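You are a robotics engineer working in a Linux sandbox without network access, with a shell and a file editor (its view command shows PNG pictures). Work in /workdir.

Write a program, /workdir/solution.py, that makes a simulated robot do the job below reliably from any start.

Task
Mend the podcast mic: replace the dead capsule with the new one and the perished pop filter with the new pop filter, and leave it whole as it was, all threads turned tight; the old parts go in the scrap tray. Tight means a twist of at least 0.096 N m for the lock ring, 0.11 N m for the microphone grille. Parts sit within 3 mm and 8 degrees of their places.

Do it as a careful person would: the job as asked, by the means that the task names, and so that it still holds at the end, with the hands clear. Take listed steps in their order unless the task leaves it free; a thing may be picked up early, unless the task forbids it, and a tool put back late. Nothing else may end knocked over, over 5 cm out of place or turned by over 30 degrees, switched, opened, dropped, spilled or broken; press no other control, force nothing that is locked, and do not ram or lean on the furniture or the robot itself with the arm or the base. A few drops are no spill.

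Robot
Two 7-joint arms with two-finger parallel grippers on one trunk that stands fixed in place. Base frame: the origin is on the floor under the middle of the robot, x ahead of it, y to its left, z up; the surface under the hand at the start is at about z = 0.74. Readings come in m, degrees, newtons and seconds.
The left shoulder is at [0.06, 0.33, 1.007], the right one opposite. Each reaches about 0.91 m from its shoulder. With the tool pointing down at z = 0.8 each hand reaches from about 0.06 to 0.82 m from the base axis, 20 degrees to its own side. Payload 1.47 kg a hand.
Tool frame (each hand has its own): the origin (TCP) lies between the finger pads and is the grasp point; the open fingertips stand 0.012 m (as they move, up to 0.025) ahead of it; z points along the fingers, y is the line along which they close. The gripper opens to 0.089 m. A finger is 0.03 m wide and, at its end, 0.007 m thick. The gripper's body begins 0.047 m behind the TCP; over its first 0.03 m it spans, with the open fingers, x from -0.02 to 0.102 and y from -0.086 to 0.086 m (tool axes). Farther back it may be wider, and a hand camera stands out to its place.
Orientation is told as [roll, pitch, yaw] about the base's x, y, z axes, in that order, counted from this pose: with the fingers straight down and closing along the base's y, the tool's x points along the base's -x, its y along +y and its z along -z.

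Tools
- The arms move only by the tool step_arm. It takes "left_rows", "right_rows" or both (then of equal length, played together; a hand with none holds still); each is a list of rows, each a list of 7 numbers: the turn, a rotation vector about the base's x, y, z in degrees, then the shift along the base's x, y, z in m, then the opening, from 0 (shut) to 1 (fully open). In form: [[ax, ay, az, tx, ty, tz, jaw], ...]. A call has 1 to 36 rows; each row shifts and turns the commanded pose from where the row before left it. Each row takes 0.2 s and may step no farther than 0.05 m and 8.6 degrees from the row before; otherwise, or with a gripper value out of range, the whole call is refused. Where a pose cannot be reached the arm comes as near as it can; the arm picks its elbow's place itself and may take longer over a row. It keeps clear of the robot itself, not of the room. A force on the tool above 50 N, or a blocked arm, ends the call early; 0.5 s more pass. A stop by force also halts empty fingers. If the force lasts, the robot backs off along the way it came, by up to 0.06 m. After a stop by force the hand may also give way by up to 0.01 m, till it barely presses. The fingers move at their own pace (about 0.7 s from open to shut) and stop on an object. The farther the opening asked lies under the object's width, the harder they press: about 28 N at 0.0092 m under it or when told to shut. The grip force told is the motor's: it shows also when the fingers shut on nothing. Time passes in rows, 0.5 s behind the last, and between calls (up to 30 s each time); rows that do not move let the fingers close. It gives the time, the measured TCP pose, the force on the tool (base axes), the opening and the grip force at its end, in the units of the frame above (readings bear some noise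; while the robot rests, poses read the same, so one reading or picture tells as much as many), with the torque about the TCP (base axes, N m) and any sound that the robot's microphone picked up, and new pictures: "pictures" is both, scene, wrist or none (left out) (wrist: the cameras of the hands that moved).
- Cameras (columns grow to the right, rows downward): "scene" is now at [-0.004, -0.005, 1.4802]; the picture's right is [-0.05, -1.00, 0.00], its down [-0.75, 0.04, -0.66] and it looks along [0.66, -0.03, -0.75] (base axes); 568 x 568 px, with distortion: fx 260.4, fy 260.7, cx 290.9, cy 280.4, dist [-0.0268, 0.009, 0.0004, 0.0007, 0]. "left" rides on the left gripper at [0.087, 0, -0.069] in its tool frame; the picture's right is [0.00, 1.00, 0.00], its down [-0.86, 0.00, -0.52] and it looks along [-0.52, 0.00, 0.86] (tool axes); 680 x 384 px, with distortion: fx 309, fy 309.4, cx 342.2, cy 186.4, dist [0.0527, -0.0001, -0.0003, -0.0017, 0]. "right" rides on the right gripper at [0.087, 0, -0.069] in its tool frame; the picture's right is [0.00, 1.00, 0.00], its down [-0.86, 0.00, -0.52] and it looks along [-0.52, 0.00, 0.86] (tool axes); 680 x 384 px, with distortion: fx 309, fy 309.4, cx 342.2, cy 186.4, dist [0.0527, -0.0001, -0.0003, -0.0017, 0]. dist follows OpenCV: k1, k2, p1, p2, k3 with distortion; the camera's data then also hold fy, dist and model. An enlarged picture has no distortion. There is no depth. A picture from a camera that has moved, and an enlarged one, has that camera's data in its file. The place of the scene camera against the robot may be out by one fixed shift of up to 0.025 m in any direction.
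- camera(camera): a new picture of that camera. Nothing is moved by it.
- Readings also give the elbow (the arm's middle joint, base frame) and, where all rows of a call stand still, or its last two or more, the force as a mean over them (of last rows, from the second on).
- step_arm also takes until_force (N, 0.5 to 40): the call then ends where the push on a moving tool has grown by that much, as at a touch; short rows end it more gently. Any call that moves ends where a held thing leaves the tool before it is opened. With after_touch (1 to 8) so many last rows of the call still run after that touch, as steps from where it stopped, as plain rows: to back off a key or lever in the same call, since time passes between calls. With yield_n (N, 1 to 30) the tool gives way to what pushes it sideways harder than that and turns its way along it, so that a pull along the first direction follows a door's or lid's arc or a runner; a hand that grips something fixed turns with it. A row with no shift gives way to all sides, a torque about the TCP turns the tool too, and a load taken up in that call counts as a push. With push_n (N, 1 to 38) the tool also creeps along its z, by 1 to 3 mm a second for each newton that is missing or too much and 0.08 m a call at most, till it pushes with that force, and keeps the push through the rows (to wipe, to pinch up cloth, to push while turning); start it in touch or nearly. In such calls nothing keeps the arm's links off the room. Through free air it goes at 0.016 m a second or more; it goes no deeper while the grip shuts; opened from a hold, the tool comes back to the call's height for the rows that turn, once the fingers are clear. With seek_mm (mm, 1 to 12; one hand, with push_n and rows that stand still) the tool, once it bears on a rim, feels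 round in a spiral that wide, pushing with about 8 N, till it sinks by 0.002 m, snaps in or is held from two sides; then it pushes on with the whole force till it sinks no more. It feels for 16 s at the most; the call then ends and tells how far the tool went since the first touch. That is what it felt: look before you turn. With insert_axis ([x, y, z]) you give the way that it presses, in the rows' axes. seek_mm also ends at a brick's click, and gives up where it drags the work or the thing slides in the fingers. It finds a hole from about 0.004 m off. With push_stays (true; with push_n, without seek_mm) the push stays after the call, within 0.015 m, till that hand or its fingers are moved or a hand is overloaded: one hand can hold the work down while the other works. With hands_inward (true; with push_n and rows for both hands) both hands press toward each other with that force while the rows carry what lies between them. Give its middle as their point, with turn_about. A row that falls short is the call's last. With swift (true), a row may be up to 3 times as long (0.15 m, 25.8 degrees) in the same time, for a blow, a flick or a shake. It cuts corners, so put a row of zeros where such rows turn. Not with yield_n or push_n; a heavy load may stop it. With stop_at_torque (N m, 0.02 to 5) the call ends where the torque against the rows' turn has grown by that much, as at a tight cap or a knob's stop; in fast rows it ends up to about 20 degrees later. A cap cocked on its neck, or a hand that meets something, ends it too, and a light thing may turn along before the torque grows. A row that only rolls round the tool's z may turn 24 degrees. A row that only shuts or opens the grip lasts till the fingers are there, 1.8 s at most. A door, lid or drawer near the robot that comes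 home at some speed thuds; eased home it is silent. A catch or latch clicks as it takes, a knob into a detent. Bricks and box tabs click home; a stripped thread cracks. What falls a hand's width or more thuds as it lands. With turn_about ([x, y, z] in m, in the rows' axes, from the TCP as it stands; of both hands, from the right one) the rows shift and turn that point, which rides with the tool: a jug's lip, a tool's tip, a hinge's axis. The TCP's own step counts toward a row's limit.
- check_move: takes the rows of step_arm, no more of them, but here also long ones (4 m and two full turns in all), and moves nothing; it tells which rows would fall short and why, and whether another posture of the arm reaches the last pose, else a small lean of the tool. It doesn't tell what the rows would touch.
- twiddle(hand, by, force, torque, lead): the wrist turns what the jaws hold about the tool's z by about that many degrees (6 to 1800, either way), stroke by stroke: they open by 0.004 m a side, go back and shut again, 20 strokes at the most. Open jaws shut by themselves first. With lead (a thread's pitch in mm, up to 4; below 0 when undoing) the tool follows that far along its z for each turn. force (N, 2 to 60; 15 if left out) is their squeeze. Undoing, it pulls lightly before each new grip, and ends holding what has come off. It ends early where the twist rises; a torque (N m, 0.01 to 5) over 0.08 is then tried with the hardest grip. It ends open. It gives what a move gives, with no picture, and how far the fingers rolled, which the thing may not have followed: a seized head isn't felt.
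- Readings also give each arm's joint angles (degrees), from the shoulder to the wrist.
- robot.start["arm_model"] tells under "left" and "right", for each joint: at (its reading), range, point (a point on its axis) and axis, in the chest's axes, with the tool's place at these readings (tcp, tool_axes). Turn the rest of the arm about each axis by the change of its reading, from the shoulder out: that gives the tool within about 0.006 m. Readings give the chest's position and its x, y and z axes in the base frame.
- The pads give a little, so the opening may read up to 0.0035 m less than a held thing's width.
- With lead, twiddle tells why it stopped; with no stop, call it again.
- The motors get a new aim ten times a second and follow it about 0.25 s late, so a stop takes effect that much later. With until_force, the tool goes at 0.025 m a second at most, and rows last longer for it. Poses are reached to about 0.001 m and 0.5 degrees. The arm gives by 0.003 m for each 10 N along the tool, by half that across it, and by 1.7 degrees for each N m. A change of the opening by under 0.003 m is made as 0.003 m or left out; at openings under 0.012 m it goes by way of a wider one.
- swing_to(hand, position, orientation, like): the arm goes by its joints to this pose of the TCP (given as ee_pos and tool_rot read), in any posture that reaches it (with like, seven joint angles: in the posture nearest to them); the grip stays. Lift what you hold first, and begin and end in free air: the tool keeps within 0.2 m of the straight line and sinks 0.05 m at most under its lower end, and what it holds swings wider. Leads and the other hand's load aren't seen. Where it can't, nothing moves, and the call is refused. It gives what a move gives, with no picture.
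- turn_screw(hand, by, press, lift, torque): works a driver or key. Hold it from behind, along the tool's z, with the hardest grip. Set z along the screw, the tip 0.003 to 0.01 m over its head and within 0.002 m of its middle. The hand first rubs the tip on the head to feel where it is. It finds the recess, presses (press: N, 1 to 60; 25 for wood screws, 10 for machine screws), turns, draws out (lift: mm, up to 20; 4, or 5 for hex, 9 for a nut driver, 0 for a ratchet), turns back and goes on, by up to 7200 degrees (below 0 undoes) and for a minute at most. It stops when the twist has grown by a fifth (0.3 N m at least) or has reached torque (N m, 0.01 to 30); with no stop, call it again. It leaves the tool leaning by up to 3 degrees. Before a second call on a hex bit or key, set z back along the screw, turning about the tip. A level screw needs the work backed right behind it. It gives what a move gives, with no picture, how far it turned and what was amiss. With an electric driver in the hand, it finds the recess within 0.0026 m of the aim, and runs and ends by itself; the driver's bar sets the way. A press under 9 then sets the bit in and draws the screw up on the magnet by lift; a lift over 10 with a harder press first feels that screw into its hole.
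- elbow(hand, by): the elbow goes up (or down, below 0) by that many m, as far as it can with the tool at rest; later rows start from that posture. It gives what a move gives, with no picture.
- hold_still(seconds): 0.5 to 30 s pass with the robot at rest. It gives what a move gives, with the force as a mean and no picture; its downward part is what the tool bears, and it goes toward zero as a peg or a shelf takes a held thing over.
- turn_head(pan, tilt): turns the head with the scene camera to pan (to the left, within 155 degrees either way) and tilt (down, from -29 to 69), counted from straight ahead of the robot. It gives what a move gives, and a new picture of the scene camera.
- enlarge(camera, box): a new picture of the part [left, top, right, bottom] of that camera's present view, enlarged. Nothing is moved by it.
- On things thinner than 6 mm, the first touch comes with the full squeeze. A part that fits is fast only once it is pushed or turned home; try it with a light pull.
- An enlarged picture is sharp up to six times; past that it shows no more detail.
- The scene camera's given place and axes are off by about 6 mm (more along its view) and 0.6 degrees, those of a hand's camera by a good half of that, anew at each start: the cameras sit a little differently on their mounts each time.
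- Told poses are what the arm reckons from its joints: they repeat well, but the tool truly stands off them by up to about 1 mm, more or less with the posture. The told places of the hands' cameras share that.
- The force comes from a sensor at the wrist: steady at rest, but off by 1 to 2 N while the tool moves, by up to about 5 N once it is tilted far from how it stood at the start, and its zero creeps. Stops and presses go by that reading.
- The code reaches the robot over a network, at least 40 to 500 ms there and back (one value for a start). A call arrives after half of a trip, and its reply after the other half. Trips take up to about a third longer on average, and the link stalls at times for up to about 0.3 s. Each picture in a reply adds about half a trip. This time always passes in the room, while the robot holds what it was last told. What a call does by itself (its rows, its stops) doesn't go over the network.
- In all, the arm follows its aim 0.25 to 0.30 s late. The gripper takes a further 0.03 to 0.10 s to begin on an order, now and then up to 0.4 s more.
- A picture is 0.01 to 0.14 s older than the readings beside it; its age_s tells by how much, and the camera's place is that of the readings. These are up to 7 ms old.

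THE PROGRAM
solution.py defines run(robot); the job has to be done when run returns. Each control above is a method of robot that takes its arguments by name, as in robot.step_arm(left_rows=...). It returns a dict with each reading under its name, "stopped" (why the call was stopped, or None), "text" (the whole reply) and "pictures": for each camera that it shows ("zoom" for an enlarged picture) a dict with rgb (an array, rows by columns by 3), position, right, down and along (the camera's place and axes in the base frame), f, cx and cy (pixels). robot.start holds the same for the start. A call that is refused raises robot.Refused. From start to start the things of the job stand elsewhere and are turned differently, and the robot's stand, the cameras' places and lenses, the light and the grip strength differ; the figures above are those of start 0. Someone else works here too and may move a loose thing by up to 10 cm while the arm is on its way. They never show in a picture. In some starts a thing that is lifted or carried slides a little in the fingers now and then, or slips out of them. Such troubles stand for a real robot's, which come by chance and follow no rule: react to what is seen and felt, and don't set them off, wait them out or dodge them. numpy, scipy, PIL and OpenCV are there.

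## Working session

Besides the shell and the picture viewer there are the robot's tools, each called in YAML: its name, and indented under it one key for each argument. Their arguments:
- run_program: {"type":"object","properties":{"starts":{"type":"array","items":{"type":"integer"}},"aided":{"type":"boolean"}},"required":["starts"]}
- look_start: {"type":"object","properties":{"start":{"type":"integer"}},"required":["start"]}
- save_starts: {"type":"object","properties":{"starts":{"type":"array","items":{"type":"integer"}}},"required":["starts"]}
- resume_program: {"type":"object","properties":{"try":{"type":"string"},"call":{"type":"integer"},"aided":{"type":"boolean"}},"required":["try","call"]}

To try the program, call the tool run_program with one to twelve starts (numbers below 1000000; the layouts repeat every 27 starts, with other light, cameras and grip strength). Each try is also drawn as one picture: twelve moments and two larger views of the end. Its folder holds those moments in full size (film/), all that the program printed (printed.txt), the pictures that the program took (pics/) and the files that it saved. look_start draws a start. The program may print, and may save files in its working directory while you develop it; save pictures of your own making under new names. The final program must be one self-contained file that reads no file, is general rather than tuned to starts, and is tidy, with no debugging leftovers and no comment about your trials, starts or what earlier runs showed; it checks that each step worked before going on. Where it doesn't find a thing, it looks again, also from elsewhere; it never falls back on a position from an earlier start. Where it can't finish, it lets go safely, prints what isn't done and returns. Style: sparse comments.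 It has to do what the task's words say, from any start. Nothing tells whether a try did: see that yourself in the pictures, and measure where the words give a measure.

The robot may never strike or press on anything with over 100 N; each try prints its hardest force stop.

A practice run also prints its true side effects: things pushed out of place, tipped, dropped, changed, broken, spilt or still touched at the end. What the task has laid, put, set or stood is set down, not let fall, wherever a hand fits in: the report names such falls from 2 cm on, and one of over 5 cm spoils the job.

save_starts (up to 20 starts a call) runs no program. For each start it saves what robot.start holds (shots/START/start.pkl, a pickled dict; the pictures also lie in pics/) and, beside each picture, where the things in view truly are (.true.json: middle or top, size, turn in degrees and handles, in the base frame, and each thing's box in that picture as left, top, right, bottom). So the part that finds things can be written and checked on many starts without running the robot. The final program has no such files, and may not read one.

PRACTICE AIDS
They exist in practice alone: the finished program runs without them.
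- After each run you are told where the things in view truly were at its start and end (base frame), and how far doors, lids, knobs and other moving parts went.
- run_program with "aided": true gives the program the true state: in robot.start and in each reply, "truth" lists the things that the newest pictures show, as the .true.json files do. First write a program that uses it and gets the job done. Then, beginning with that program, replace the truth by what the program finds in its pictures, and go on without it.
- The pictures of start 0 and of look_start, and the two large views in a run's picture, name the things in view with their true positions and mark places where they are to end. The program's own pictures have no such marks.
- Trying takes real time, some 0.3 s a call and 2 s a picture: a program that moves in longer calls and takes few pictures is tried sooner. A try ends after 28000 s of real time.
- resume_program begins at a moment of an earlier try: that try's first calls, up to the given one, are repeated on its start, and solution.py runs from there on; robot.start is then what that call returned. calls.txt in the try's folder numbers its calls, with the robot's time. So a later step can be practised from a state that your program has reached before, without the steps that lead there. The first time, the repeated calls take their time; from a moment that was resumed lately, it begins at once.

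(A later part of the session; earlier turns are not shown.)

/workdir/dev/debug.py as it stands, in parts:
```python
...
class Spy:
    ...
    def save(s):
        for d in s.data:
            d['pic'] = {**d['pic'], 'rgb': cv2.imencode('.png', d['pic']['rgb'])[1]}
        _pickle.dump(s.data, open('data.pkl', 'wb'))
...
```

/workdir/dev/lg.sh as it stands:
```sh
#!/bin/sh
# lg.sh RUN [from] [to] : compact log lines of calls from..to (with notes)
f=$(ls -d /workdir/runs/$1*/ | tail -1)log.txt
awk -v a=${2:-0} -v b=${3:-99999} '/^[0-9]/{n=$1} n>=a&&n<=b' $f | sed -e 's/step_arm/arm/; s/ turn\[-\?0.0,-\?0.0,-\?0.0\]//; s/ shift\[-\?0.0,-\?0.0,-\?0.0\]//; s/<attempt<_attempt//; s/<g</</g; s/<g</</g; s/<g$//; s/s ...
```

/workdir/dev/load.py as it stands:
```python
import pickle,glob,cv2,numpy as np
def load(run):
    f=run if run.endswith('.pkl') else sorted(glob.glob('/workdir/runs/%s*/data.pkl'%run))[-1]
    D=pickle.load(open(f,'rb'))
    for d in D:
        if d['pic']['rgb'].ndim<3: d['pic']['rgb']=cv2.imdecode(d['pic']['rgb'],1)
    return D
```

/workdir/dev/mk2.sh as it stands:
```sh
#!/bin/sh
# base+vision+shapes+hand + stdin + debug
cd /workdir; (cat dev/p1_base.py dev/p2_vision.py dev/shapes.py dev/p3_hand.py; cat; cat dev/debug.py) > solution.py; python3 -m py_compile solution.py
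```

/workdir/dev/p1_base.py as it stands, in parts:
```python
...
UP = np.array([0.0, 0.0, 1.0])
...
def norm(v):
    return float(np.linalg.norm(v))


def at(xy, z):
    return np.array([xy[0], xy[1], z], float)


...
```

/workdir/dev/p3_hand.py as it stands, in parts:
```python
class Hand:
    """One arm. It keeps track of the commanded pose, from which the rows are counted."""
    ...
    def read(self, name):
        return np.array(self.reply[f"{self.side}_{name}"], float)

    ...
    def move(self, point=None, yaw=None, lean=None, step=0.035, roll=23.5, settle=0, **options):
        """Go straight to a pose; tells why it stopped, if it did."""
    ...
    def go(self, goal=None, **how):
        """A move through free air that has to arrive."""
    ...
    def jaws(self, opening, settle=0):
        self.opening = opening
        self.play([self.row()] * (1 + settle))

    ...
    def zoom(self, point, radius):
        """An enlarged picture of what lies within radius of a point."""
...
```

```bash
cd /workdir; grep '^#' runs/038_start1/log.txt | cut -c1-230 | tail -n +14 | head -80
```

```text
# INSPECT grille True held [0.1, 0.0, 45.4] err[0.4, 0.4, 0.8] tilt0 q0.73 d[0.1, -0.2, 10.7] t0.3 | col[0.14, -0.0, -1.11, 0.08] n128 True
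# INSPECT grille True held [0.1, 0.0, 45.4] err[-0.4, 0.3, 0.6] tilt0 q0.81 d[-0.3, -0.0, 8.2] t0.8 | col[0.13, -0.01, -0.96, 0.08] n139 True
# SIGHT grille True [0.4989, 0.1683, 0.74] err[0.9, 0.3, 0.5] tilt0 q0.67 d[0.5, 0.0, 0.0] t0.0 | col[0.1, 0.01, -0.48, 0.28] n215 True
# ==== STEP take_off perished pop filter t 145.3 call 81
# MIC [0.6192, 0.098] true [0.619, 0.098, 0.795] yaw -51.0 q0.90 d[-0.3, 0.1, 0.0] t0.0
# MIC [0.6193, 0.0981] true [0.619, 0.098, 0.795] yaw -51.0 q0.91 d[0.2, 0.3, 0.0] t0.0
# MIC [0.6194, 0.0981] true [0.619, 0.098, 0.795] yaw -51.0 q0.87 d[0.3, -0.2, 0.0] t0.0
# MIC [0.6194, 0.098] true [0.619, 0.098, 0.795] yaw -51.0 q0.89 d[0.1, -0.1, 0.0] t0.0
# INSPECT perished pop filter True held [0.0, 0.1, 29.0] err[0.6, 1.3, -0.6] tilt0 q0.92 d[-0.1, 0.0, 6.1] t0.5 | col[0.33, -0.21, -1.31, 0.04] n65 True
# INSPECT perished pop filter True held [0.0, 0.1, 29.0] err[-0.2, 0.8, -1.2] tilt1 q0.92 d[-0.1, -0.0, 6.1] t0.4 | col[0.32, -0.02, -1.61, 0.05] n64 True
# SIGHT perished pop filter True [0.534, 0.3174, 0.744] err[0.0, 0.4, 0.0] tilt0 q0.97 d[-0.2, -0.4, 0.0] t0.0 | col[0.35, -0.31, -0.64, 0.02] n72 True
# ==== STEP take_off resonator cap t 204.2 call 121
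# MIC [0.6194, 0.0981] true [0.619, 0.098, 0.795] yaw -51.0 q0.89 d[-0.0, 0.2, 0.0] t0.0
# INSPECT resonator cap True held [0.0, -0.1, 26.2] err[0.4, 0.9, 0.4] tilt0 q0.96 d[0.0, -0.0, 4.1] t0.1 | col[0.13, -0.03, -0.91, 0.07] n66 True
# INSPECT resonator cap True held [0.0, -0.1, 26.2] err[0.7, 0.6, 0.1] tilt1 q0.97 d[0.0, -0.0, 4.1] t0.5 | col[0.12, -0.02, -0.56, 0.06] n64 True
# SIGHT resonator cap True [0.5343, -0.0124, 0.74] err[0.3, 0.6, 0.3] tilt0 q0.98 d[0.2, 0.2, 0.0] t0.0 | col[0.14, -0.03, -0.57, 0.04] n73 True
# ==== STEP take_off lock ring t 228.2 call 137
# MIC [0.6194, 0.0982] true [0.619, 0.098, 0.795] yaw -51.0 q0.91 d[-0.0, 0.2, 0.0] t0.0
# INSPECT lock ring True held [0.0, 0.0, 28.0] err[-0.2, -0.1, 0.1] tilt0 q0.93 d[-0.0, 0.0, 4.8] t0.1 | col[0.1, -0.04, -0.77, 0.03] n108 True
# INSPECT lock ring True held [0.0, 0.0, 28.0] err[-0.0, 0.1, 0.8] tilt0 q0.92 d[-0.0, 0.0, 4.8] t0.2 | col[0.07, -0.03, -0.55, 0.03] n103 True
# SIGHT lock ring True [0.4141, 0.1346, 0.74] err[0.1, 0.6, 0.6] tilt0 q0.92 d[-0.2, 0.0, 0.0] t0.0 | col[0.06, -0.03, -0.69, 0.04] n120 True
# ==== STEP take_off damping ring t 302.3 call 176
# MIC [0.6194, 0.0981] true [0.619, 0.098, 0.795] yaw -51.0 q0.90 d[-0.1, -0.1, 0.0] t0.0
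# INSPECT damping ring True held [0.0, 0.0, 26.5] err[0.2, 1.0, 0.5] tilt0 q0.94 d[-0.0, 0.0, 4.7] t0.2 | col[-0.42, -0.33, -1.48, 0.06] n43 True
# INSPECT damping ring True held [0.0, 0.0, 26.5] err[-0.2, 0.5, 0.1] tilt0 q0.95 d[0.0, -0.0, 4.7] t0.3 | col[-0.41, -0.35, -1.52, 0.08] n44 True
# SIGHT damping ring True [0.5664, 0.2281, 0.74] err[-0.6, 0.1, 0.5] tilt0 q0.98 d[-0.5, 0.1, 0.0] t0.0 | col[-0.36, -0.26, -1.54, 0.07] n52 True
# ==== STEP take_off dead capsule t 330.9 call 194
# MIC [0.6202, 0.0982] true [0.619, 0.098, 0.795] yaw -51.0 q0.74 d[0.8, 0.0, 0.0] t0.0
# INSPECT dead capsule True held [-0.2, -0.1, 45.0] err[0.5, 0.5, -0.3] tilt0 q0.81 d[-0.2, 0.0, 6.8] t0.6 | col[0.1, 0.09, -1.68, 0.05] n91 True
# INSPECT dead capsule True held [-0.2, -0.1, 45.0] err[-0.4, 1.2, 0.1] tilt0 q0.84 d[-0.1, -0.2, 6.8] t0.3 | col[0.05, 0.14, -1.83, 0.05] n90 True
# SIGHT dead capsule True [0.5341, 0.3665, 0.744] err[0.1, 1.5, -0.1] tilt0 q0.93 d[-0.0, 0.4, 0.0] t0.0 | col[0.19, 0.0, -1.17, 0.05] n114 True
# ==== STEP scrap dead capsule t 359.2 call 211
# ==== STEP scrap perished pop filter t 359.2 call 211
# ==== STEP put_on new capsule t 359.2 call 211
# SIGHT new capsule True [0.5873, -0.0874, 0.746] err[1.3, 0.6, -0.1] tilt0 q0.91 d[-1.2, 6.9, 0.0] t0.0 | col[0.33, -0.55, -0.69, 0.04] n114 True
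# SIGHT new capsule False [0.5873, -0.0874, 0.746] err[1.3, 0.6, -0.1] tilt0 q0.90 d[-0.0, -0.1, 0.0] t0.0 | col[0.27, -0.35, -0.79, 0.03] n118 False
# SIGHT new capsule True [0.5869, -0.0876, 0.746] err[0.9, 0.4, -0.1] tilt0 q0.89 d[-0.4, -0.2, 0.0] t0.0 | col[0.29, -0.53, -0.72, 0.03] n114 True
# SIGHT new capsule True [0.587, -0.0876, 0.746] err[1.0, 0.4, -0.1] tilt0 q0.90 d[0.1, -0.0, 0.0] t0.0 | col[0.28, -0.39, -0.73, 0.03] n118 True
# MIC [0.6195, 0.0986] true [0.619, 0.098, 0.795] yaw -51.0 q0.86 d[-0.7, 0.4, 0.0] t0.0
# INSPECT new capsule False held [0.0, -0.0, 44.9] err[0.9, 1.8, 0.2] tilt0 q0.90 d[-0.2, 0.0, 6.7] t0.3 | col[0.15, -0.09, -0.91, 0.04] n92 False
# INSPECT new capsule False held [0.0, -0.0, 44.9] err[0.9, 0.8, 0.2] tilt0 q0.89 d[-0.1, 0.0, 6.7] t0.3 | col[0.15, -0.08, -0.9, 0.04] n92 False
# INSPECT new capsule False held [0.0, -0.0, 44.9] err[0.4, 0.9, -0.0] tilt0 q0.90 d[-0.1, 0.0, 6.7] t0.8 | col[0.14, -0.08, -0.83, 0.04] n90 False
# SIGHT new capsule False [0.4508, -0.0211, 0.74] err[1.8, 0.9, -0.1] tilt0 q0.91 d[-1.2, 0.2, 0.0] t0.0 | col[0.21, -0.36, -0.74, 0.03] n114 False
# SIGHT new capsule False [0.444, -0.021, 0.74] err[-5.0, 1.0, -0.1] tilt0 q0.89 d[5.4, 0.1, 0.0] t0.0 | col[0.19, -0.34, -0.64, 0.04] n114 False
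# SIGHT new capsule True [0.4497, -0.0211, 0.74] err[0.7, 0.9, -0.1] tilt0 q0.91 d[5.7, -3.1, 0.0] t0.0 | col[0.31, -0.46, -0.46, 0.04] n102 True
# SIGHT new capsule False [0.4497, -0.0211, 0.74] err[0.7, 0.9, -0.1] tilt0 q0.90 d[0.0, 0.4, 0.0] t0.0 | col[0.2, -0.33, -0.71, 0.04] n114 False
# SIGHT new capsule False [0.444, -0.021, 0.74] err[-5.0, 1.0, -0.1] tilt0 q0.89 d[5.5, 0.3, 0.0] t0.0 | col[0.2, -0.28, -0.75, 0.04] n114 False
# SIGHT new capsule True [0.4494, -0.0215, 0.74] err[0.4, 0.5, -0.1] tilt0 q0.91 d[5.4, -3.5, 0.0] t0.0 | col[0.32, -0.51, -0.52, 0.04] n102 True
# SIGHT new capsule True [0.4497, -0.0211, 0.74] err[0.7, 0.9, -0.1] tilt0 q0.90 d[0.3, 0.3, 0.0] t0.0 | col[0.21, -0.42, -0.84, 0.04] n116 True
# MIC [0.6195, 0.0985] true [0.619, 0.098, 0.795] yaw -51.0 q0.89 d[-0.1, -0.1, 0.0] t0.0
# INSPECT new capsule False held [-0.1, 0.0, 44.6] err[0.6, 1.1, -0.2] tilt0 q0.89 d[-0.2, 0.0, 6.5] t0.4 | col[0.15, -0.1, -0.93, 0.04] n91 False
# INSPECT new capsule False held [-0.1, 0.0, 44.6] err[0.6, 1.1, -0.2] tilt0 q0.89 d[-0.1, 0.0, 6.5] t0.3 | col[0.15, -0.09, -1.0, 0.04] n91 False
# INSPECT new capsule False held [-0.1, 0.0, 44.6] err[0.2, 0.9, -0.2] tilt0 q0.87 d[-0.1, 0.0, 6.5] t0.6 | col[0.15, -0.06, -0.77, 0.04] n90 False
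# SIGHT new capsule False [0.4472, -0.0215, 0.74] err[1.2, 0.5, -0.1] tilt0 q0.93 d[0.1, -0.2, 0.0] t0.0 | col[0.2, -0.32, -0.78, 0.03] n114 False
# SIGHT new capsule False [0.444, -0.021, 0.74] err[-2.0, 1.0, -0.1] tilt0 q0.90 d[3.4, -0.7, 0.0] t0.0 | col[0.2, -0.35, -0.77, 0.04] n114 False
# SIGHT new capsule True [0.4468, -0.0212, 0.74] err[0.8, 0.8, -0.1] tilt0 q0.91 d[5.8, -3.2, 0.0] t0.0 | col[0.32, -0.47, -0.5, 0.04] n102 True
# SIGHT new capsule False [0.4468, -0.0212, 0.74] err[0.8, 0.8, -0.1] tilt0 q0.90 d[0.0, 0.1, 0.0] t0.0 | col[0.22, -0.38, -0.78, 0.04] n114 False
# SIGHT new capsule False [0.441, -0.021, 0.74] err[-5.0, 1.0, -0.1] tilt0 q0.88 d[5.6, -0.0, 0.0] t0.0 | col[0.2, -0.36, -0.68, 0.04] n114 False
# SIGHT new capsule True [0.4471, -0.0215, 0.74] err[1.1, 0.5, -0.1] tilt0 q0.92 d[6.1, -3.5, 0.0] t0.0 | col[0.33, -0.48, -0.52, 0.04] n102 True
# SIGHT new capsule True [0.4464, -0.0209, 0.74] err[0.4, 1.1, -0.1] tilt0 q0.90 d[-0.7, 0.6, 0.0] t0.0 | col[0.21, -0.45, -0.8, 0.04] n116 True
# MIC [0.6196, 0.0985] true [0.619, 0.098, 0.795] yaw -51.0 q0.88 d[0.4, -0.1, 0.0] t0.0
# INSPECT new capsule False held [0.9, 0.0, 44.6] err[-0.1, 1.2, -0.1] tilt0 q0.85 d[-0.0, 0.0, 7.5] t0.3 | col[0.15, -0.09, -0.96, 0.04] n91 False
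# INSPECT new capsule False held [0.9, 0.0, 44.6] err[-0.1, 1.2, -0.1] tilt0 q0.86 d[-0.0, 0.0, 7.4] t0.3 | col[0.16, -0.09, -0.97, 0.04] n91 False
# INSPECT new capsule False held [0.9, 0.0, 44.6] err[-0.1, 0.8, 0.2] tilt0 q0.84 d[0.1, -0.0, 7.6] t0.3 | col[0.16, -0.05, -0.74, 0.05] n90 False
# SIGHT new capsule False [0.4465, -0.0213, 0.74] err[0.5, 0.7, -0.1] tilt0 q0.91 d[0.7, -0.1, 0.0] t0.0 | col[0.2, -0.34, -0.7, 0.03] n114 False
# SIGHT new capsule False [0.444, -0.021, 0.74] err[-2.0, 1.0, -0.1] tilt0 q0.91 d[3.2, -0.3, 0.0] t0.0 | col[0.21, -0.34, -0.75, 0.04] n114 False
# SIGHT new capsule True [0.4475, -0.0216, 0.74] err[1.5, 0.4, -0.1] tilt0 q0.91 d[6.5, -3.6, 0.0] t0.0 | col[0.3, -0.46, -0.51, 0.04] n102 True
# SIGHT new capsule False [0.4475, -0.0216, 0.74] err[1.5, 0.4, -0.1] tilt0 q0.89 d[-0.2, 0.3, 0.0] t0.0 | col[0.2, -0.34, -0.79, 0.04] n114 False
# SIGHT new capsule False [0.444, -0.021, 0.74] err[-2.0, 1.0, -0.1] tilt0 q0.89 d[3.1, -0.2, 0.0] t0.0 | col[0.2, -0.34, -0.76, 0.04] n114 False
# SIGHT new capsule True [0.4472, -0.0217, 0.74] err[1.2, 0.3, -0.1] tilt0 q0.91 d[6.2, -3.7, 0.0] t0.0 | col[0.3, -0.48, -0.4, 0.04] n102 True
# SIGHT new capsule True [0.4471, -0.0214, 0.74] err[1.1, 0.6, -0.1] tilt0 q0.91 d[-0.1, 0.3, 0.0] t0.0 | col[0.2, -0.42, -0.83, 0.04] n116 True
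# MIC [0.6197, 0.0984] true [0.619, 0.098, 0.795] yaw -51.0 q0.87 d[0.2, -0.3, 0.0] t0.0
# INSPECT new capsule False held [0.0, 0.0, 44.6] err[0.6, 0.7, 0.1] tilt0 q0.88 d[-0.2, 0.0, 6.4] t0.4 | col[0.15, -0.1, -0.95, 0.04] n91 False
# INSPECT new capsule False held [0.0, 0.0, 44.6] err[0.6, 0.7, 0.1] tilt0 q0.89 d[-0.2, 0.0, 6.4] t0.4 | col[0.16, -0.09, -0.95, 0.04] n91 False
# INSPECT new capsule False held [0.0, 0.0, 44.6] err[0.6, 0.6, 0.1] tilt0 q0.88 d[-0.1, 0.0, 6.4] t0.5 | col[0.16, -0.07, -0.75, 0.04] n90 False
# SIGHT new capsule False [0.4471, -0.0209, 0.74] err[1.1, 0.1, -0.1] tilt0 q0.91 d[-0.1, -0.0, 0.0] t0.0 | col[0.19, -0.33, -0.65, 0.03] n114 False
# SIGHT new capsule False [0.444, -0.021, 0.74] err[-2.0, 0.0, -0.1] tilt0 q0.89 d[3.0, 0.1, 0.0] t0.0 | col[0.2, -0.3, -0.67, 0.04] n114 False
# SIGHT new capsule True [0.447, -0.0212, 0.74] err[1.0, -0.2, -0.1] tilt0 q0.92 d[6.0, -3.2, 0.0] t0.0 | col[0.3, -0.45, -0.47, 0.04] n102 True
# SIGHT new capsule False [0.447, -0.0212, 0.74] err[1.0, -0.2, -0.1] tilt0 q0.90 d[-0.4, 0.2, 0.0] t0.0 | col[0.2, -0.31, -0.8, 0.04] n114 False
# SIGHT new capsule False [0.441, -0.021, 0.74] err[-5.0, 0.0, -0.1] tilt0 q0.89 d[5.4, 0.1, 0.0] t0.0 | col[0.19, -0.32, -0.76, 0.04] n114 False
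```

```bash
cd /workdir; W=250 dev/lg.sh 038 83 115 | grep -v '^#'; cd dev; python3 - <<'EOF'
from load import load
from PIL import Image
import numpy as np
D=load('038')
S=[d for d in D if d['call']>=211 and 'zoom' in d['tag']][:12]
ims=[Image.fromarray(d['pic']['rgb']).resize((453,256)) for d in S]
W=Image.new('RGB',(453*3,256*4))
for k,i in enumerate(ims): W.paste(i,(453*(k%3),256*(k//3)))
W.save('/workdir/pics/a.png')
EOF
```

```text
83 150.1 enlarge L box=[165,24,526,228] pic31 @zoom<go_over_mic<pull_off<take_off<attempt
84 153.2 arm L n8 turn[0.1,-0.0,-0.0] shift[-0.1,0.2,-31.0] jaw0.0520 until_force=6 -> p[0.6194,0.098,0.8939] r[0.2,0.0,-7.7] F[0.1,0.1,0.3] M[-0.01,0.01,0.02] gap0.0524 g0.1 j[41,32,-24,88,14,63,-174] @move<lower<pull_off<take_off
85 154.5 arm L n1 jaw0.0346 -> p[0.6193,0.0982,0.8943] r[0.2,0.0,-7.7] F[0.1,0.7,0.5] M[0.01,0.03,0.02] gap0.0356 g1.7 j[41,32,-24,88,14,63,-173] @jaws<close_on<pull_off<take_off
86 156.2 arm L n3 shift[0.0,0.0,13.9] jaw0.0346 until_force=8 -> p[0.6188,0.0985,0.903] r[0.2,0.0,-7.6] F[-3.5,1.9,1.1] M[0.11,0.01,0.04] gap0.0356 g2.7 j[41,31,-24,88,13,64,-173] STOP row 3 (left hand): the force on the tool changed by as much as wa
87 157.8 arm L n4 turn[-0.2,0.0,0.0] shift[0.5,-0.3,-8.7] jaw0.0346 -> p[0.6221,0.0979,0.8985] r[-0.3,-0.6,-7.5] F[0.6,1.9,4.0] M[0.07,-0.04,0.01] gap0.0356 g2.5 j[40,32,-23,88,14,63,-173] @move<pull_off<take_off
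88 159.9 arm L n1 jaw0.0476 -> p[0.6221,0.0978,0.8984] r[-0.3,-0.7,-7.6] F[-0.1,-0.1,0.0] M[0.02,-0.02,0.01] gap0.0472 g0.1 j[40,32,-23,88,14,62,-173] @jaws<recover
89 161.3 arm L n3 turn[0.4,0.6,0.0] shift[0.0,0.0,21.5] jaw0.0476 -> p[0.6198,0.0973,0.9136] r[0.0,0.4,-7.5] F[0.1,0.0,-0.2] M[0.0,0.0,0.01] gap0.0472 g0.0 j[40,31,-23,86,13,66,-173] @move<recover
90 162.8 arm L n3 turn[-0.1,-0.4,-0.0] shift[-0.6,0.7,11.4] jaw0.0520 -> p[0.6195,0.0984,0.9251] r[0.0,0.4,-7.5] F[0.0,-0.1,0.1] M[0.02,-0.02,0.01] gap0.0519 g0.0 j[40,30,-23,85,12,68,-172] @move<go<fly<travel<go_over_mic
91 162.8 enlarge L box=[163,25,523,229] pic32 @zoom<go_over_mic<pull_off<take_off<attempt
92 166.0 arm L n8 turn[-0.0,-0.3,-0.0] shift[-0.2,-0.2,-31.1] jaw0.0520 until_force=6 -> p[0.619,0.0978,0.8932] r[0.1,0.0,-7.6] F[-0.2,0.0,-0.2] M[0.0,-0.03,0.01] gap0.0519 g0.0 j[40,32,-22,88,13,62,-173] @move<lower<pull_off<take_off
93 167.2 arm L n1 jaw0.0346 -> p[0.6192,0.0983,0.8937] r[0.1,-0.1,-7.5] F[0.1,0.6,0.1] M[0.03,0.01,0.01] gap0.0356 g2.4 j[40,32,-22,88,13,62,-173] @jaws<close_on<pull_off<take_off
94 168.7 arm L n3 shift[0.0,0.0,13.9] jaw0.0346 until_force=8 -> p[0.6186,0.0983,0.8972] r[0.0,-0.2,-7.5] F[-3.2,1.1,2.3] M[0.05,-0.03,0.03] gap0.0356 g2.1 j[40,31,-22,88,12,63,-172] STOP row 3 (left hand): the force on the tool changed by as much as
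95 170.1 arm L n3 turn[0.0,0.2,0.0] shift[0.6,0.0,-3.5] jaw0.0346 -> p[0.6204,0.0982,0.895] r[0.0,-0.3,-7.5] F[-1.2,0.8,2.8] M[0.02,-0.04,0.02] gap0.0356 g3.0 j[39,31,-22,88,12,62,-172] @move<pull_off<take_off
96 171.4 arm L n1 jaw0.0476 -> p[0.6198,0.0981,0.8915] r[-0.1,0.1,-7.5] F[0.0,0.1,0.2] M[0.0,0.0,0.01] gap0.0472 g0.0 j[39,32,-21,88,13,62,-173] @jaws<recover
97 172.8 arm L n3 turn[0.0,0.3,0.0] shift[0.0,0.0,25.0] jaw0.0476 -> p[0.6193,0.0981,0.9155] r[-0.1,0.2,-7.5] F[0.2,-0.1,0.1] M[0.02,0.02,0.01] gap0.0472 g0.1 j[39,30,-21,86,12,66,-172] @move<recover
98 174.1 arm L n2 shift[-1.1,-0.1,5.0] jaw0.0520 -> p[0.6183,0.0982,0.921] r[0.4,0.2,-7.5] F[-0.1,0.0,-0.1] M[0.0,-0.03,0.01] gap0.0519 g0.1 j[39,30,-21,86,11,67,-172] @move<go<fly<travel<go_over_mic
99 174.1 enlarge L box=[160,27,525,233] pic33 @zoom<go_over_mic<pull_off<take_off<attempt
100 177.1 arm L n7 turn[-0.3,-0.1,-0.0] shift[0.8,-0.1,-27.9] jaw0.0520 until_force=6 -> p[0.6191,0.0974,0.8925] r[-0.1,0.2,-7.5] F[0.3,-0.1,0.3] M[0.02,0.03,0.01] gap0.0519 g0.1 j[38,32,-20,88,12,63,-172] @move<lower<pull_off<take_off
101 178.3 arm L n1 jaw0.0346 -> p[0.6193,0.0983,0.8928] r[0.0,0.1,-7.4] F[-0.3,1.8,0.9] M[0.11,-0.05,0.02] gap0.0351 g2.8 j[38,32,-20,88,12,63,-172] @jaws<close_on<pull_off<take_off
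102 179.9 arm L n3 shift[0.0,0.0,13.9] jaw0.0346 until_force=8 -> p[0.6188,0.0971,0.8973] r[-0.2,0.0,-7.6] F[-1.2,-0.7,2.1] M[-0.03,-0.03,0.01] gap0.0349 g1.1 j[38,31,-20,88,12,63,-172] STOP row 3 (left hand): the force on the tool changed by as much
103 181.4 arm L n3 turn[0.2,-0.0,-0.0] shift[0.5,1.2,-4.5] jaw0.0346 -> p[0.6198,0.0983,0.8922] r[-0.2,0.2,-7.5] F[-0.4,-2.5,1.8] M[0.02,0.0,0.01] gap0.0344 g1.8 j[38,32,-20,88,12,62,-172] @move<pull_off<take_off
104 183.0 arm L n1 jaw0.0464 -> p[0.6197,0.0987,0.8919] r[-0.2,0.2,-7.5] F[0.0,-0.6,0.0] M[0.09,-0.01,0.01] gap0.0463 g0.0 j[38,32,-20,88,12,62,-172] @jaws<recover
105 184.5 arm L n3 turn[0.2,-0.2,-0.0] shift[0.0,0.0,27.8] jaw0.0464 -> p[0.6201,0.099,0.9201] r[0.3,0.1,-7.5] F[-0.2,-0.6,-0.3] M[0.09,-0.03,0.02] gap0.0463 g0.0 j[38,30,-20,86,10,66,-171] @move<recover
106 185.7 arm L n2 shift[-0.4,-0.2,5.0] jaw0.0520 -> p[0.6197,0.0987,0.925] r[0.3,0.1,-7.5] F[-0.1,-0.4,-0.1] M[0.07,-0.02,0.02] gap0.0517 g0.0 j[38,30,-20,85,10,67,-171] @move<go<fly<travel<go_over_mic
107 185.7 enlarge L box=[161,24,522,228] pic34 @zoom<go_over_mic<pull_off<take_off<attempt
108 188.8 arm L n8 turn[-0.2,-0.0,-0.0] shift[-0.2,-0.5,-31.0] jaw0.0520 until_force=6 -> p[0.6189,0.0981,0.8942] r[0.3,0.1,-7.5] F[0.3,0.2,0.3] M[-0.02,0.03,0.01] gap0.0517 g0.0 j[37,31,-19,88,11,63,-171] @move<lower<pull_off<take_off
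109 190.1 arm L n1 jaw0.0346 -> p[0.619,0.0984,0.8938] r[-0.2,0.0,-7.5] F[-0.1,0.2,0.1] M[-0.01,-0.02,0.01] gap0.0349 g0.5 j[37,31,-19,88,11,62,-172] @jaws<close_on<pull_off<take_off
110 191.5 arm L n3 shift[0.0,0.0,13.9] jaw0.0346 until_force=8 -> p[0.6199,0.0983,0.9084] r[-0.2,0.0,-7.5] F[-0.3,-0.3,0.4] M[0.05,-0.05,0.0] gap0.0349 g0.7 j[37,30,-19,87,11,64,-172] @move<pull_off<take_off
111 192.8 arm L n2 shift[0.0,0.0,15.0] jaw0.0346 -> p[0.6196,0.0983,0.9224] r[-0.2,0.0,-7.5] F[-0.3,0.1,0.1] M[-0.01,-0.05,0.01] gap0.0349 g0.6 j[37,30,-19,86,10,66,-171] @move<go<pull_off<take_off
112 192.8 enlarge L box=[177,162,515,353] pic35 @zoom<inspect<pull_off<take_off<attempt
113 196.2 arm L n9 turn[0.1,-0.0,31.4] shift[-79.5,222.8,-4.8] jaw0.0346 -> p[0.5398,0.3216,0.9178] r[0.2,-0.3,23.8] F[-0.4,0.3,0.0] M[-0.04,-0.06,0.01] gap0.0349 g0.2 j[31,6,-31,120,3,55,-158] @move<go<fly<travel<set_down<scrap
114 196.2 camera L pic36 @look<set_down<scrap<take_off
115 196.2 enlarge L box=[177,162,515,353] pic37 @zoom<inspect<set_down<scrap<take_off
```

View /workdir/pics/a.png

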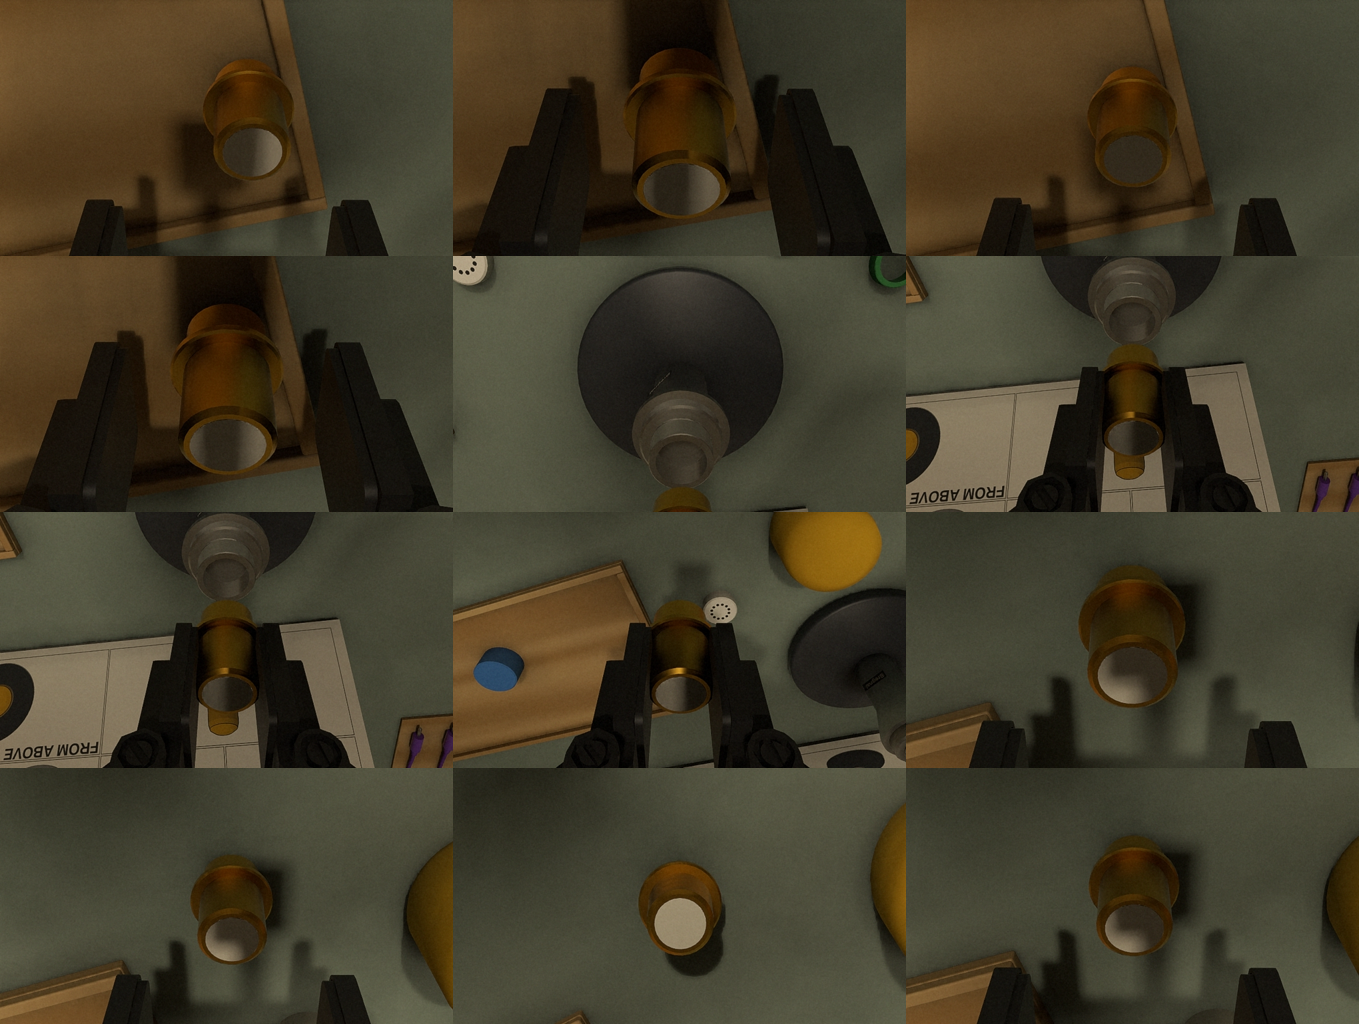

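```bash
cd /workdir/dev; python3 - <<'EOF'
from load import load
from PIL import Image
import numpy as np
D=load('036')
S=[D[i] for i in (1,3,4,5,7,8)]
ims=[Image.fromarray(np.clip((d['pic']['rgb']/255.)**0.55*300,0,255).astype(np.uint8)).resize((680,384)) for d in S]
W=Image.new('RGB',(680*2,384*3))
for k,i in enumerate(ims): W.paste(i,(680*(k%2),384*(k//2)))
W.save('/workdir/pics/a.png')
print(D[1]['truth']['perished pop filter'])
EOF
grep -h "close_on<pull_off" ../runs/03[0-5]*/log.txt | grep "jaw0.029" | cut -c1-200
```

```text
{'name': 'perished pop filter', 'centre': [0.619, 0.098, 0.874], 'size': [0.036, 0.036, 0.018], 'yaw': -51.0, 'tilt': 0, 'foot_top_z': [0.865, 0.884]}
132 237.0 step_arm L n1 turn[0.0,0.0,0.0] shift[0.0,0.0,0.0] jaw0.0290 -> p[0.6211,0.0783,0.8931] r[-0.9,-0.4,-8.8] F[-0.7,2.5,1.4] M[-0.43,0.08,0.08] gap0.0468 g24.5 j[19,32,6,86,-3,62,-163] @jaws<cl
138 245.8 step_arm L n1 turn[0.0,0.0,0.0] shift[0.0,0.0,0.0] jaw0.0290 -> p[0.6204,0.0764,0.8925] r[0.3,-0.1,-9.9] F[0.0,0.4,0.5] M[0.0,-0.01,-0.02] gap0.0461 g25.0 j[19,32,7,85,-4,63,-163] @jaws<clos
144 254.0 step_arm L n1 turn[0.0,0.0,0.0] shift[0.0,0.0,0.0] jaw0.0290 -> p[0.6204,0.0764,0.8927] r[0.3,-0.1,-9.4] F[0.1,0.1,0.5] M[0.02,-0.01,0.0] gap0.0461 g24.7 j[19,32,7,86,-5,63,-162] @jaws<close
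150 262.3 step_arm L n1 turn[0.0,0.0,0.0] shift[0.0,0.0,0.0] jaw0.0290 -> p[0.6201,0.0766,0.8919] r[0.1,0.4,-9.2] F[-0.1,-0.6,0.6] M[-0.02,-0.02,0.01] gap0.0461 g25.1 j[20,32,6,85,-3,63,-163] @jaws<cl
156 270.5 step_arm L n1 turn[0.0,0.0,0.0] shift[0.0,0.0,0.0] jaw0.0290 -> p[0.6206,0.0766,0.8932] r[0.0,-0.2,-9.2] F[0.2,-0.7,0.6] M[0.02,0.04,0.02] gap0.0461 g25.1 j[20,32,6,86,-4,62,-163] @jaws<clos
162 278.7 step_arm L n1 turn[0.0,0.0,0.0] shift[0.0,0.0,0.0] jaw0.0290 -> p[0.6206,0.0763,0.8927] r[0.0,-0.2,-9.2] F[0.0,0.4,0.5] M[0.09,-0.02,0.01] gap0.0461 g25.1 j[19,32,7,86,-4,62,-162] @jaws<clos
82 146.7 step_arm L n1 turn[0.0,0.0,0.0] shift[0.0,0.0,0.0] jaw0.0290 -> p[0.62,0.098,0.8935] r[0.0,0.1,-7.7] F[-0.9,0.2,2.5] M[-0.01,-0.04,0.0] gap0.0332 g11.9 j[41,32,-24,88,14,63,-174] @jaws<close_
79 143.2 step_arm L n1 turn[0.0,0.0,0.0] shift[0.0,0.0,0.0] jaw0.0290 -> p[0.6194,0.0983,0.8923] r[0.2,-0.1,-7.3] F[-0.7,-0.1,0.6] M[0.0,-0.06,0.05] gap0.0344 g14.9 j[43,32,-26,88,15,63,-174] @jaws<cl
```

View /workdir/pics/a.png

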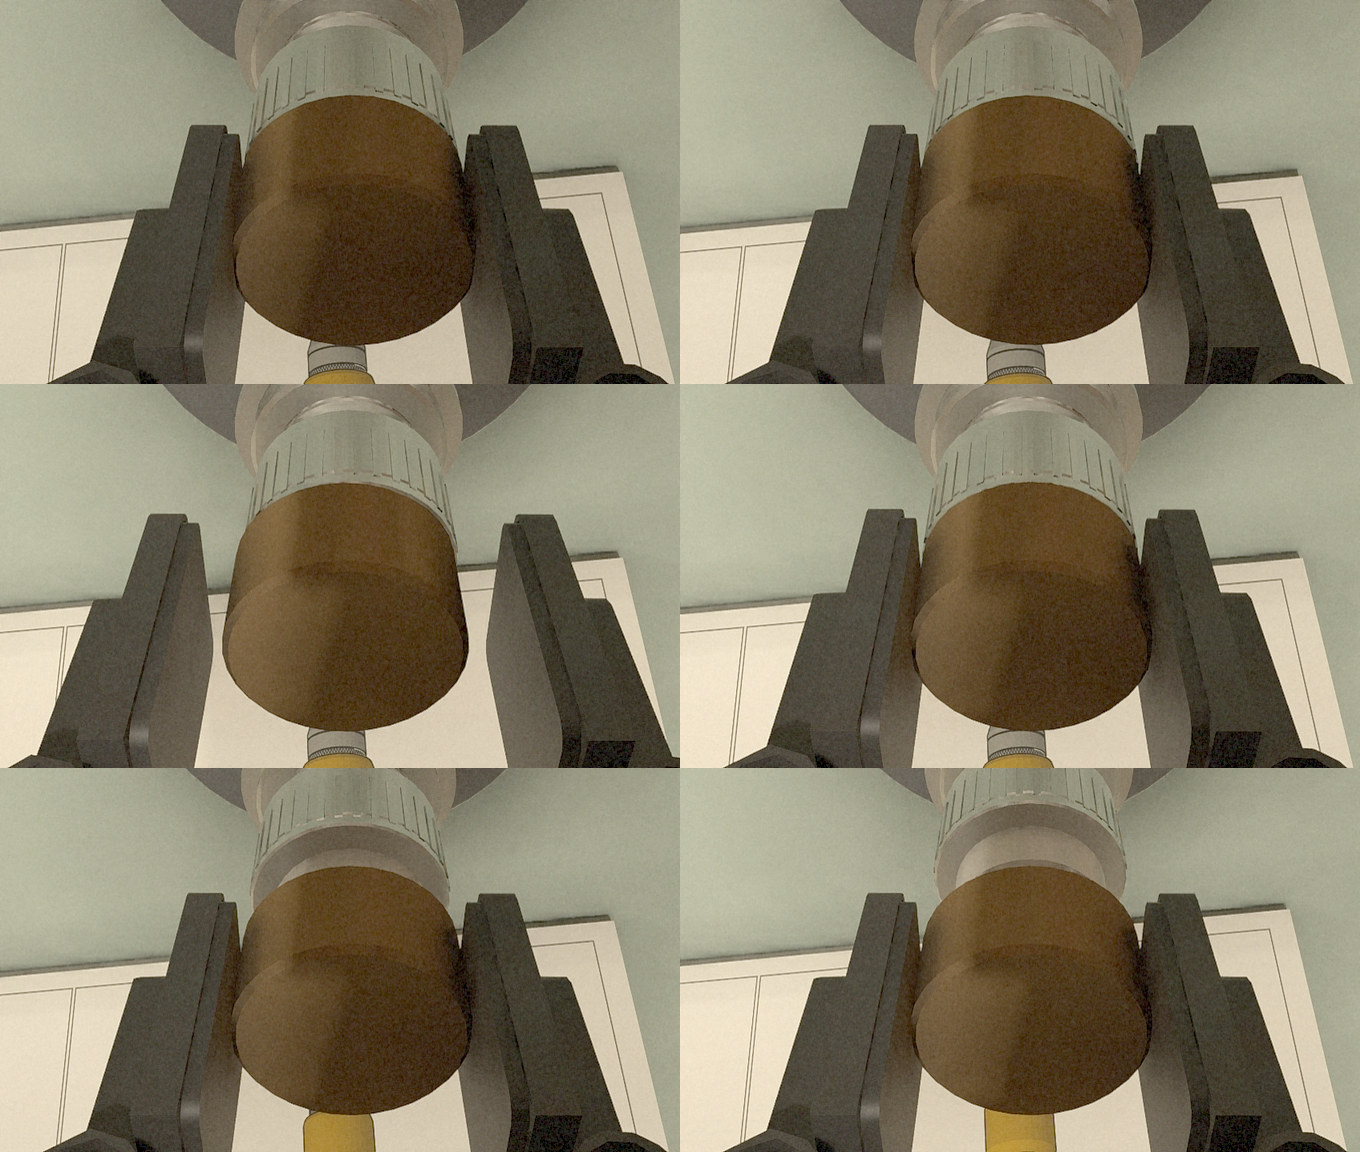

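```bash
cd /workdir/dev; ./mk2.sh <<'EOF'


def run(robot):
    T=robot.truth; h=Hand(robot,'left'); m=np.array([0.6192,0.0981]); h.opening=0.045; y0=h.yaw
    def state(tag,pic=True):
        if pic: h.zoom(h.position-0.02*UP,0.03)
        g=lambda n:(T[n]['centre'],T[n]['tilt'],T[n]['yaw']) if n in robot.now else None
        print(tag,h.position,h.read('ft_force'),h.gap,h.read('gripper_force'),'fil',g('perished pop filter'),'cap',g('resonator cap'))
    h.go(at(m,0.894),step=0.01)
    for k in range(0,50,4):
        h.jaws(0.042); h.go(at(m,0.894),yaw=y0+k); h.jaws(0.0346,settle=2); state('yaw %d'%k)
EOF
echo ok
```

```text
ok
```

resume_program:
  try: "038_start1"
  call: 83
  aided: true

```text
start 1: the program ran to its end; ended at 215 s after 54 calls; force stops 0; side effects: mc old filter is still touched; picture: runs/039_start1/film.png
truly, at the start (base frame, m): podcast mic middle [0.619, 0.098, 0.795], turned -51.0 degrees; new capsule middle [0.586, -0.088, 0.765], turned -32.0 degrees; new pop filter middle [0.535, -0.211, 0.755], turned 72.0 degrees; foam windshield middle [0.619, 0.098, 0.875], turned -51.0 degrees; microphone grille middle [0.619, 0.098, 0.86], turned -51.0 degrees; scrap top [0.531, 0.336, 0.744], turned -70.0 degrees; spares board middle [0.559, -0.231, 0.745], turned -89.0 degrees; scrap tray middle [0.531, 0.336, 0.752], turned -70.0 degrees
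truly, at the end (base frame, m): podcast mic middle [0.619, 0.098, 0.795], turned -51.0 degrees; new capsule middle [0.586, -0.088, 0.765], turned -32.0 degrees; new pop filter middle [0.535, -0.211, 0.755], turned 72.0 degrees; foam windshield middle [0.483, 0.065, 0.768], turned -50.0 degrees; lock ring middle [0.619, 0.098, 0.855], turned -51.0 degrees; microphone grille middle [0.498, 0.168, 0.773], turned 149.0 degrees; perished pop filter middle [0.619, 0.098, 0.874], turned -51.0 degrees; scrap top [0.531, 0.336, 0.744], turned -70.0 degrees; microphone leaflet middle [0.836, -0.025, 0.873], turned -90.0 degrees; scrap tray middle [0.531, 0.336, 0.752], turned -70.0 degrees; spares board middle [0.559, -0.231, 0.745], turned -89.0 degrees; purple synth plug middle [0.928, 0.278, 0.749], turned -90.0 degrees; purple synth plug middle [0.928, 0.315, 0.749], turned -90.0 degrees; pink synth plug middle [0.928, 0.352, 0.749], turned -90.0 degrees; pink synth plug middle [0.928, 0.389, 0.749], turned -90.0 degrees
yaw 0 [0.6189 0.0985 0.894 ] [-0.2  0.9 -0.1] 0.0356 1.6 fil ([0.619, 0.098, 0.874], 0, -51.0) cap None
yaw 4 [0.619  0.0986 0.894 ] [-0.4  0.1  0.2] 0.0356 2.6 fil ([0.619, 0.098, 0.874], 0, -51.0) cap None
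yaw 8 [0.619  0.0985 0.894 ] [-0.3 -0.5  0.4] 0.0356 3.4 fil ([0.619, 0.098, 0.874], 0, -51.0) cap None
yaw 12 [0.619  0.0986 0.894 ] [-0.1  0.1  0.2] 0.036 3.1 fil ([0.619, 0.098, 0.874], 0, -51.0) cap None
yaw 16 [0.6191 0.0984 0.894 ] [0.  1.2 0.5] 0.036 3.2 fil ([0.619, 0.098, 0.874], 0, -51.0) cap None
yaw 20 [0.6197 0.0981 0.8942] [-0.7  1.2  0.5] 0.036 2.1 fil ([0.619, 0.097, 0.874], 0, -51.0) cap None
yaw 24 [0.6195 0.098  0.8943] [-0.2  0.6  0. ] 0.0356 1.7 fil ([0.619, 0.097, 0.874], 0, -51.0) cap None
yaw 28 [0.6195 0.098  0.8944] [-0.2  0.5  0.1] 0.0356 2.3 fil ([0.619, 0.097, 0.874], 0, -51.0) cap None
yaw 32 [0.6197 0.0981 0.8943] [-0.4  0.1  0. ] 0.0356 2.2 fil ([0.619, 0.097, 0.874], 0, -51.0) cap None
yaw 36 [0.6197 0.0982 0.8943] [-0.5  0.4 -0.1] 0.0356 1.8 fil ([0.619, 0.097, 0.874], 0, -51.0) cap None
yaw 40 [0.6197 0.0982 0.8943] [-0.5 -0.3  0.4] 0.0356 3.1 fil ([0.619, 0.097, 0.874], 0, -51.0) cap None
yaw 44 [0.6194 0.0978 0.8941] [-0.1 -0.7  0.1] 0.036 2.9 fil ([0.619, 0.097, 0.874], 0, -51.0) cap None
yaw 48 [0.6192 0.0982 0.8941] [0.3 0.  0. ] 0.0356 1.6 fil ([0.619, 0.098, 0.874], 0, -51.0) cap None
t 214 calls 55 cpu 1
```

```bash
cd /workdir/dev; ./mk2.sh <<'EOF'


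def run(robot):
    T=robot.truth; h=Hand(robot,'left'); m=np.array([0.6192,0.0981]); h.opening=0.045; y0=h.yaw
    def state(tag,pic=True):
        if pic: h.zoom(h.position-0.02*UP,0.03)
        g=lambda n:(T[n]['centre'],T[n]['tilt'],T[n]['yaw']) if n in robot.now else None
        print(tag,h.position,h.read('ft_force'),h.gap,h.read('gripper_force'),'fil',g('perished pop filter'),'cap',g('resonator cap'))
    for rep in range(3):
        h.go(at(m,0.894),step=0.01,yaw=y0+8*rep)
        h.jaws(0.0346); state('grip')
        for k in range(1,9):
            s=h.move(at(m,0.894+0.0015*k),settle=1); state('up %.1f %s'%(1.5*k,s))
            if norm(h.read('ft_force'))>8: break
        s=h.move(at(m,0.894),step=0.002,settle=1); state('down %s'%s)
        h.jaws(0.045,settle=1); state('open')
EOF
echo ok
```

```text
ok
```

resume_program:
  try: "038_start1"
  call: 83
  aided: true

```text
start 1: the program ran to its end; ended at 219 s after 70 calls; force stops 0; side effects: none; picture: runs/040_start1/film.png
truly, at the start (base frame, m): podcast mic middle [0.619, 0.098, 0.795], turned -51.0 degrees; new capsule middle [0.586, -0.088, 0.765], turned -32.0 degrees; new pop filter middle [0.535, -0.211, 0.755], turned 72.0 degrees; foam windshield middle [0.619, 0.098, 0.875], turned -51.0 degrees; microphone grille middle [0.619, 0.098, 0.86], turned -51.0 degrees; scrap top [0.531, 0.336, 0.744], turned -70.0 degrees; spares board middle [0.559, -0.231, 0.745], turned -89.0 degrees; scrap tray middle [0.531, 0.336, 0.752], turned -70.0 degrees
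truly, at the end (base frame, m): podcast mic middle [0.619, 0.098, 0.795], turned -51.0 degrees; new capsule middle [0.586, -0.088, 0.765], turned -32.0 degrees; new pop filter middle [0.535, -0.211, 0.755], turned 72.0 degrees; foam windshield middle [0.483, 0.065, 0.768], turned -50.0 degrees; lock ring middle [0.619, 0.098, 0.855], turned -51.0 degrees; microphone grille middle [0.498, 0.168, 0.773], turned 149.0 degrees; perished pop filter middle [0.619, 0.098, 0.874], turned -50.0 degrees; scrap top [0.531, 0.336, 0.744], turned -70.0 degrees; microphone leaflet middle [0.836, -0.025, 0.873], turned -90.0 degrees; scrap tray middle [0.531, 0.336, 0.752], turned -70.0 degrees; spares board middle [0.559, -0.231, 0.745], turned -89.0 degrees; purple synth plug middle [0.928, 0.278, 0.749], turned -90.0 degrees; purple synth plug middle [0.928, 0.315, 0.749], turned -90.0 degrees; pink synth plug middle [0.928, 0.352, 0.749], turned -90.0 degrees; pink synth plug middle [0.928, 0.389, 0.749], turned -90.0 degrees
.6 fil ([0.619, 0.098, 0.874], 0, -51.0) cap None
up 1.5 None [0.6192 0.0986 0.8945] [-0.2  2.3 -1.6] 0.0356 2.6 fil ([0.619, 0.098, 0.874], 0, -51.0) cap None
up 3.0 None [0.6191 0.0984 0.8954] [-0.3  2.1  0.3] 0.0356 3.4 fil ([0.619, 0.098, 0.875], 2, -51.0) cap None
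up 4.5 None [0.6192 0.0975 0.8986] [ 0.  -0.6 -0.2] 0.0344 0.4 fil ([0.619, 0.097, 0.877], 1, -51.0) cap None
up 6.0 None [0.6194 0.0977 0.8993] [-0.2 -0.5 -0.1] 0.0344 0.5 fil ([0.619, 0.097, 0.878], 1, -51.0) cap None
up 7.5 None [0.6197 0.0984 0.9015] [-0.3 -0.1 -0.2] 0.0344 0.7 fil ([0.619, 0.098, 0.88], 1, -51.0) cap None
up 9.0 None [0.6195 0.0981 0.9025] [-0.4  0.  -0.1] 0.0344 0.6 fil ([0.619, 0.098, 0.881], 1, -51.0) cap None
up 10.5 None [0.6195 0.0983 0.9044] [-0.2 -0.1  0. ] 0.0344 0.8 fil ([0.619, 0.098, 0.883], 1, -51.0) cap ([0.619, 0.098, 0.872], 0, -50.0)
up 12.0 None [0.6197 0.0982 0.9055] [-0.2 -0.1 -0.1] 0.0344 0.2 fil ([0.619, 0.098, 0.884], 1, -51.0) cap ([0.619, 0.098, 0.872], 0, -50.0)
down None [0.6195 0.0984 0.8941] [-0.2 -0.1  1. ] 0.0344 0.9 fil ([0.619, 0.098, 0.874], 0, -51.0) cap None
open [0.6195 0.0984 0.8937] [-0.3 -0.1  0.2] 0.0452 0.0 fil ([0.619, 0.098, 0.874], 0, -51.0) cap None
grip [0.6193 0.0986 0.8938] [-0.8 -0.3  0. ] 0.0351 1.1 fil ([0.619, 0.098, 0.874], 0, -51.0) cap None
up 1.5 None [0.6192 0.0985 0.8938] [-0.1 -0.5 -2.2] 0.0356 2.9 fil ([0.619, 0.098, 0.874], 0, -51.0) cap None
up 3.0 None [0.6191 0.0982 0.897 ] [-0.3  0.1 -0.1] 0.0351 0.3 fil ([0.619, 0.098, 0.877], 0, -51.0) cap None
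up 4.5 None [0.6192 0.0983 0.8978] [-0.2 -0.3 -0.2] 0.0351 1.4 fil ([0.619, 0.098, 0.878], 0, -51.0) cap None
up 6.0 None [0.6192 0.0984 0.9001] [ 0.  -0.1 -0.2] 0.0351 1.1 fil ([0.619, 0.098, 0.88], 0, -51.0) cap None
up 7.5 None [0.6193 0.0983 0.9017] [ 0.  -0.1  0.1] 0.0349 1.3 fil ([0.619, 0.098, 0.882], 0, -51.0) cap None
up 9.0 None [0.6192 0.0983 0.9026] [-0.2  0.   0.2] 0.0349 0.9 fil ([0.619, 0.098, 0.883], 0, -51.0) cap ([0.619, 0.098, 0.872], 0, -51.0)
up 10.5 None [0.6191 0.0984 0.9047] [-0.1  0.3 -0.2] 0.0349 0.8 fil ([0.619, 0.098, 0.884], 0, -51.0) cap ([0.619, 0.098, 0.872], 0, -51.0)
up 12.0 None [0.6191 0.0982 0.9056] [0.  0.2 0. ] 0.0349 1.3 fil ([0.619, 0.098, 0.886], 0, -51.0) cap ([0.619, 0.098, 0.872], 0, -51.0)
down None [0.6195 0.0981 0.8939] [-0.3  0.4  1.1] 0.0349 1.1 fil ([0.619, 0.098, 0.874], 0, -50.0) cap None
open [0.6194 0.0982 0.8938] [-0.2 -0.4  0.2] 0.0452 0.1 fil ([0.619, 0.098, 0.874], 0, -50.0) cap None
t 218 calls 71 cpu 3
```

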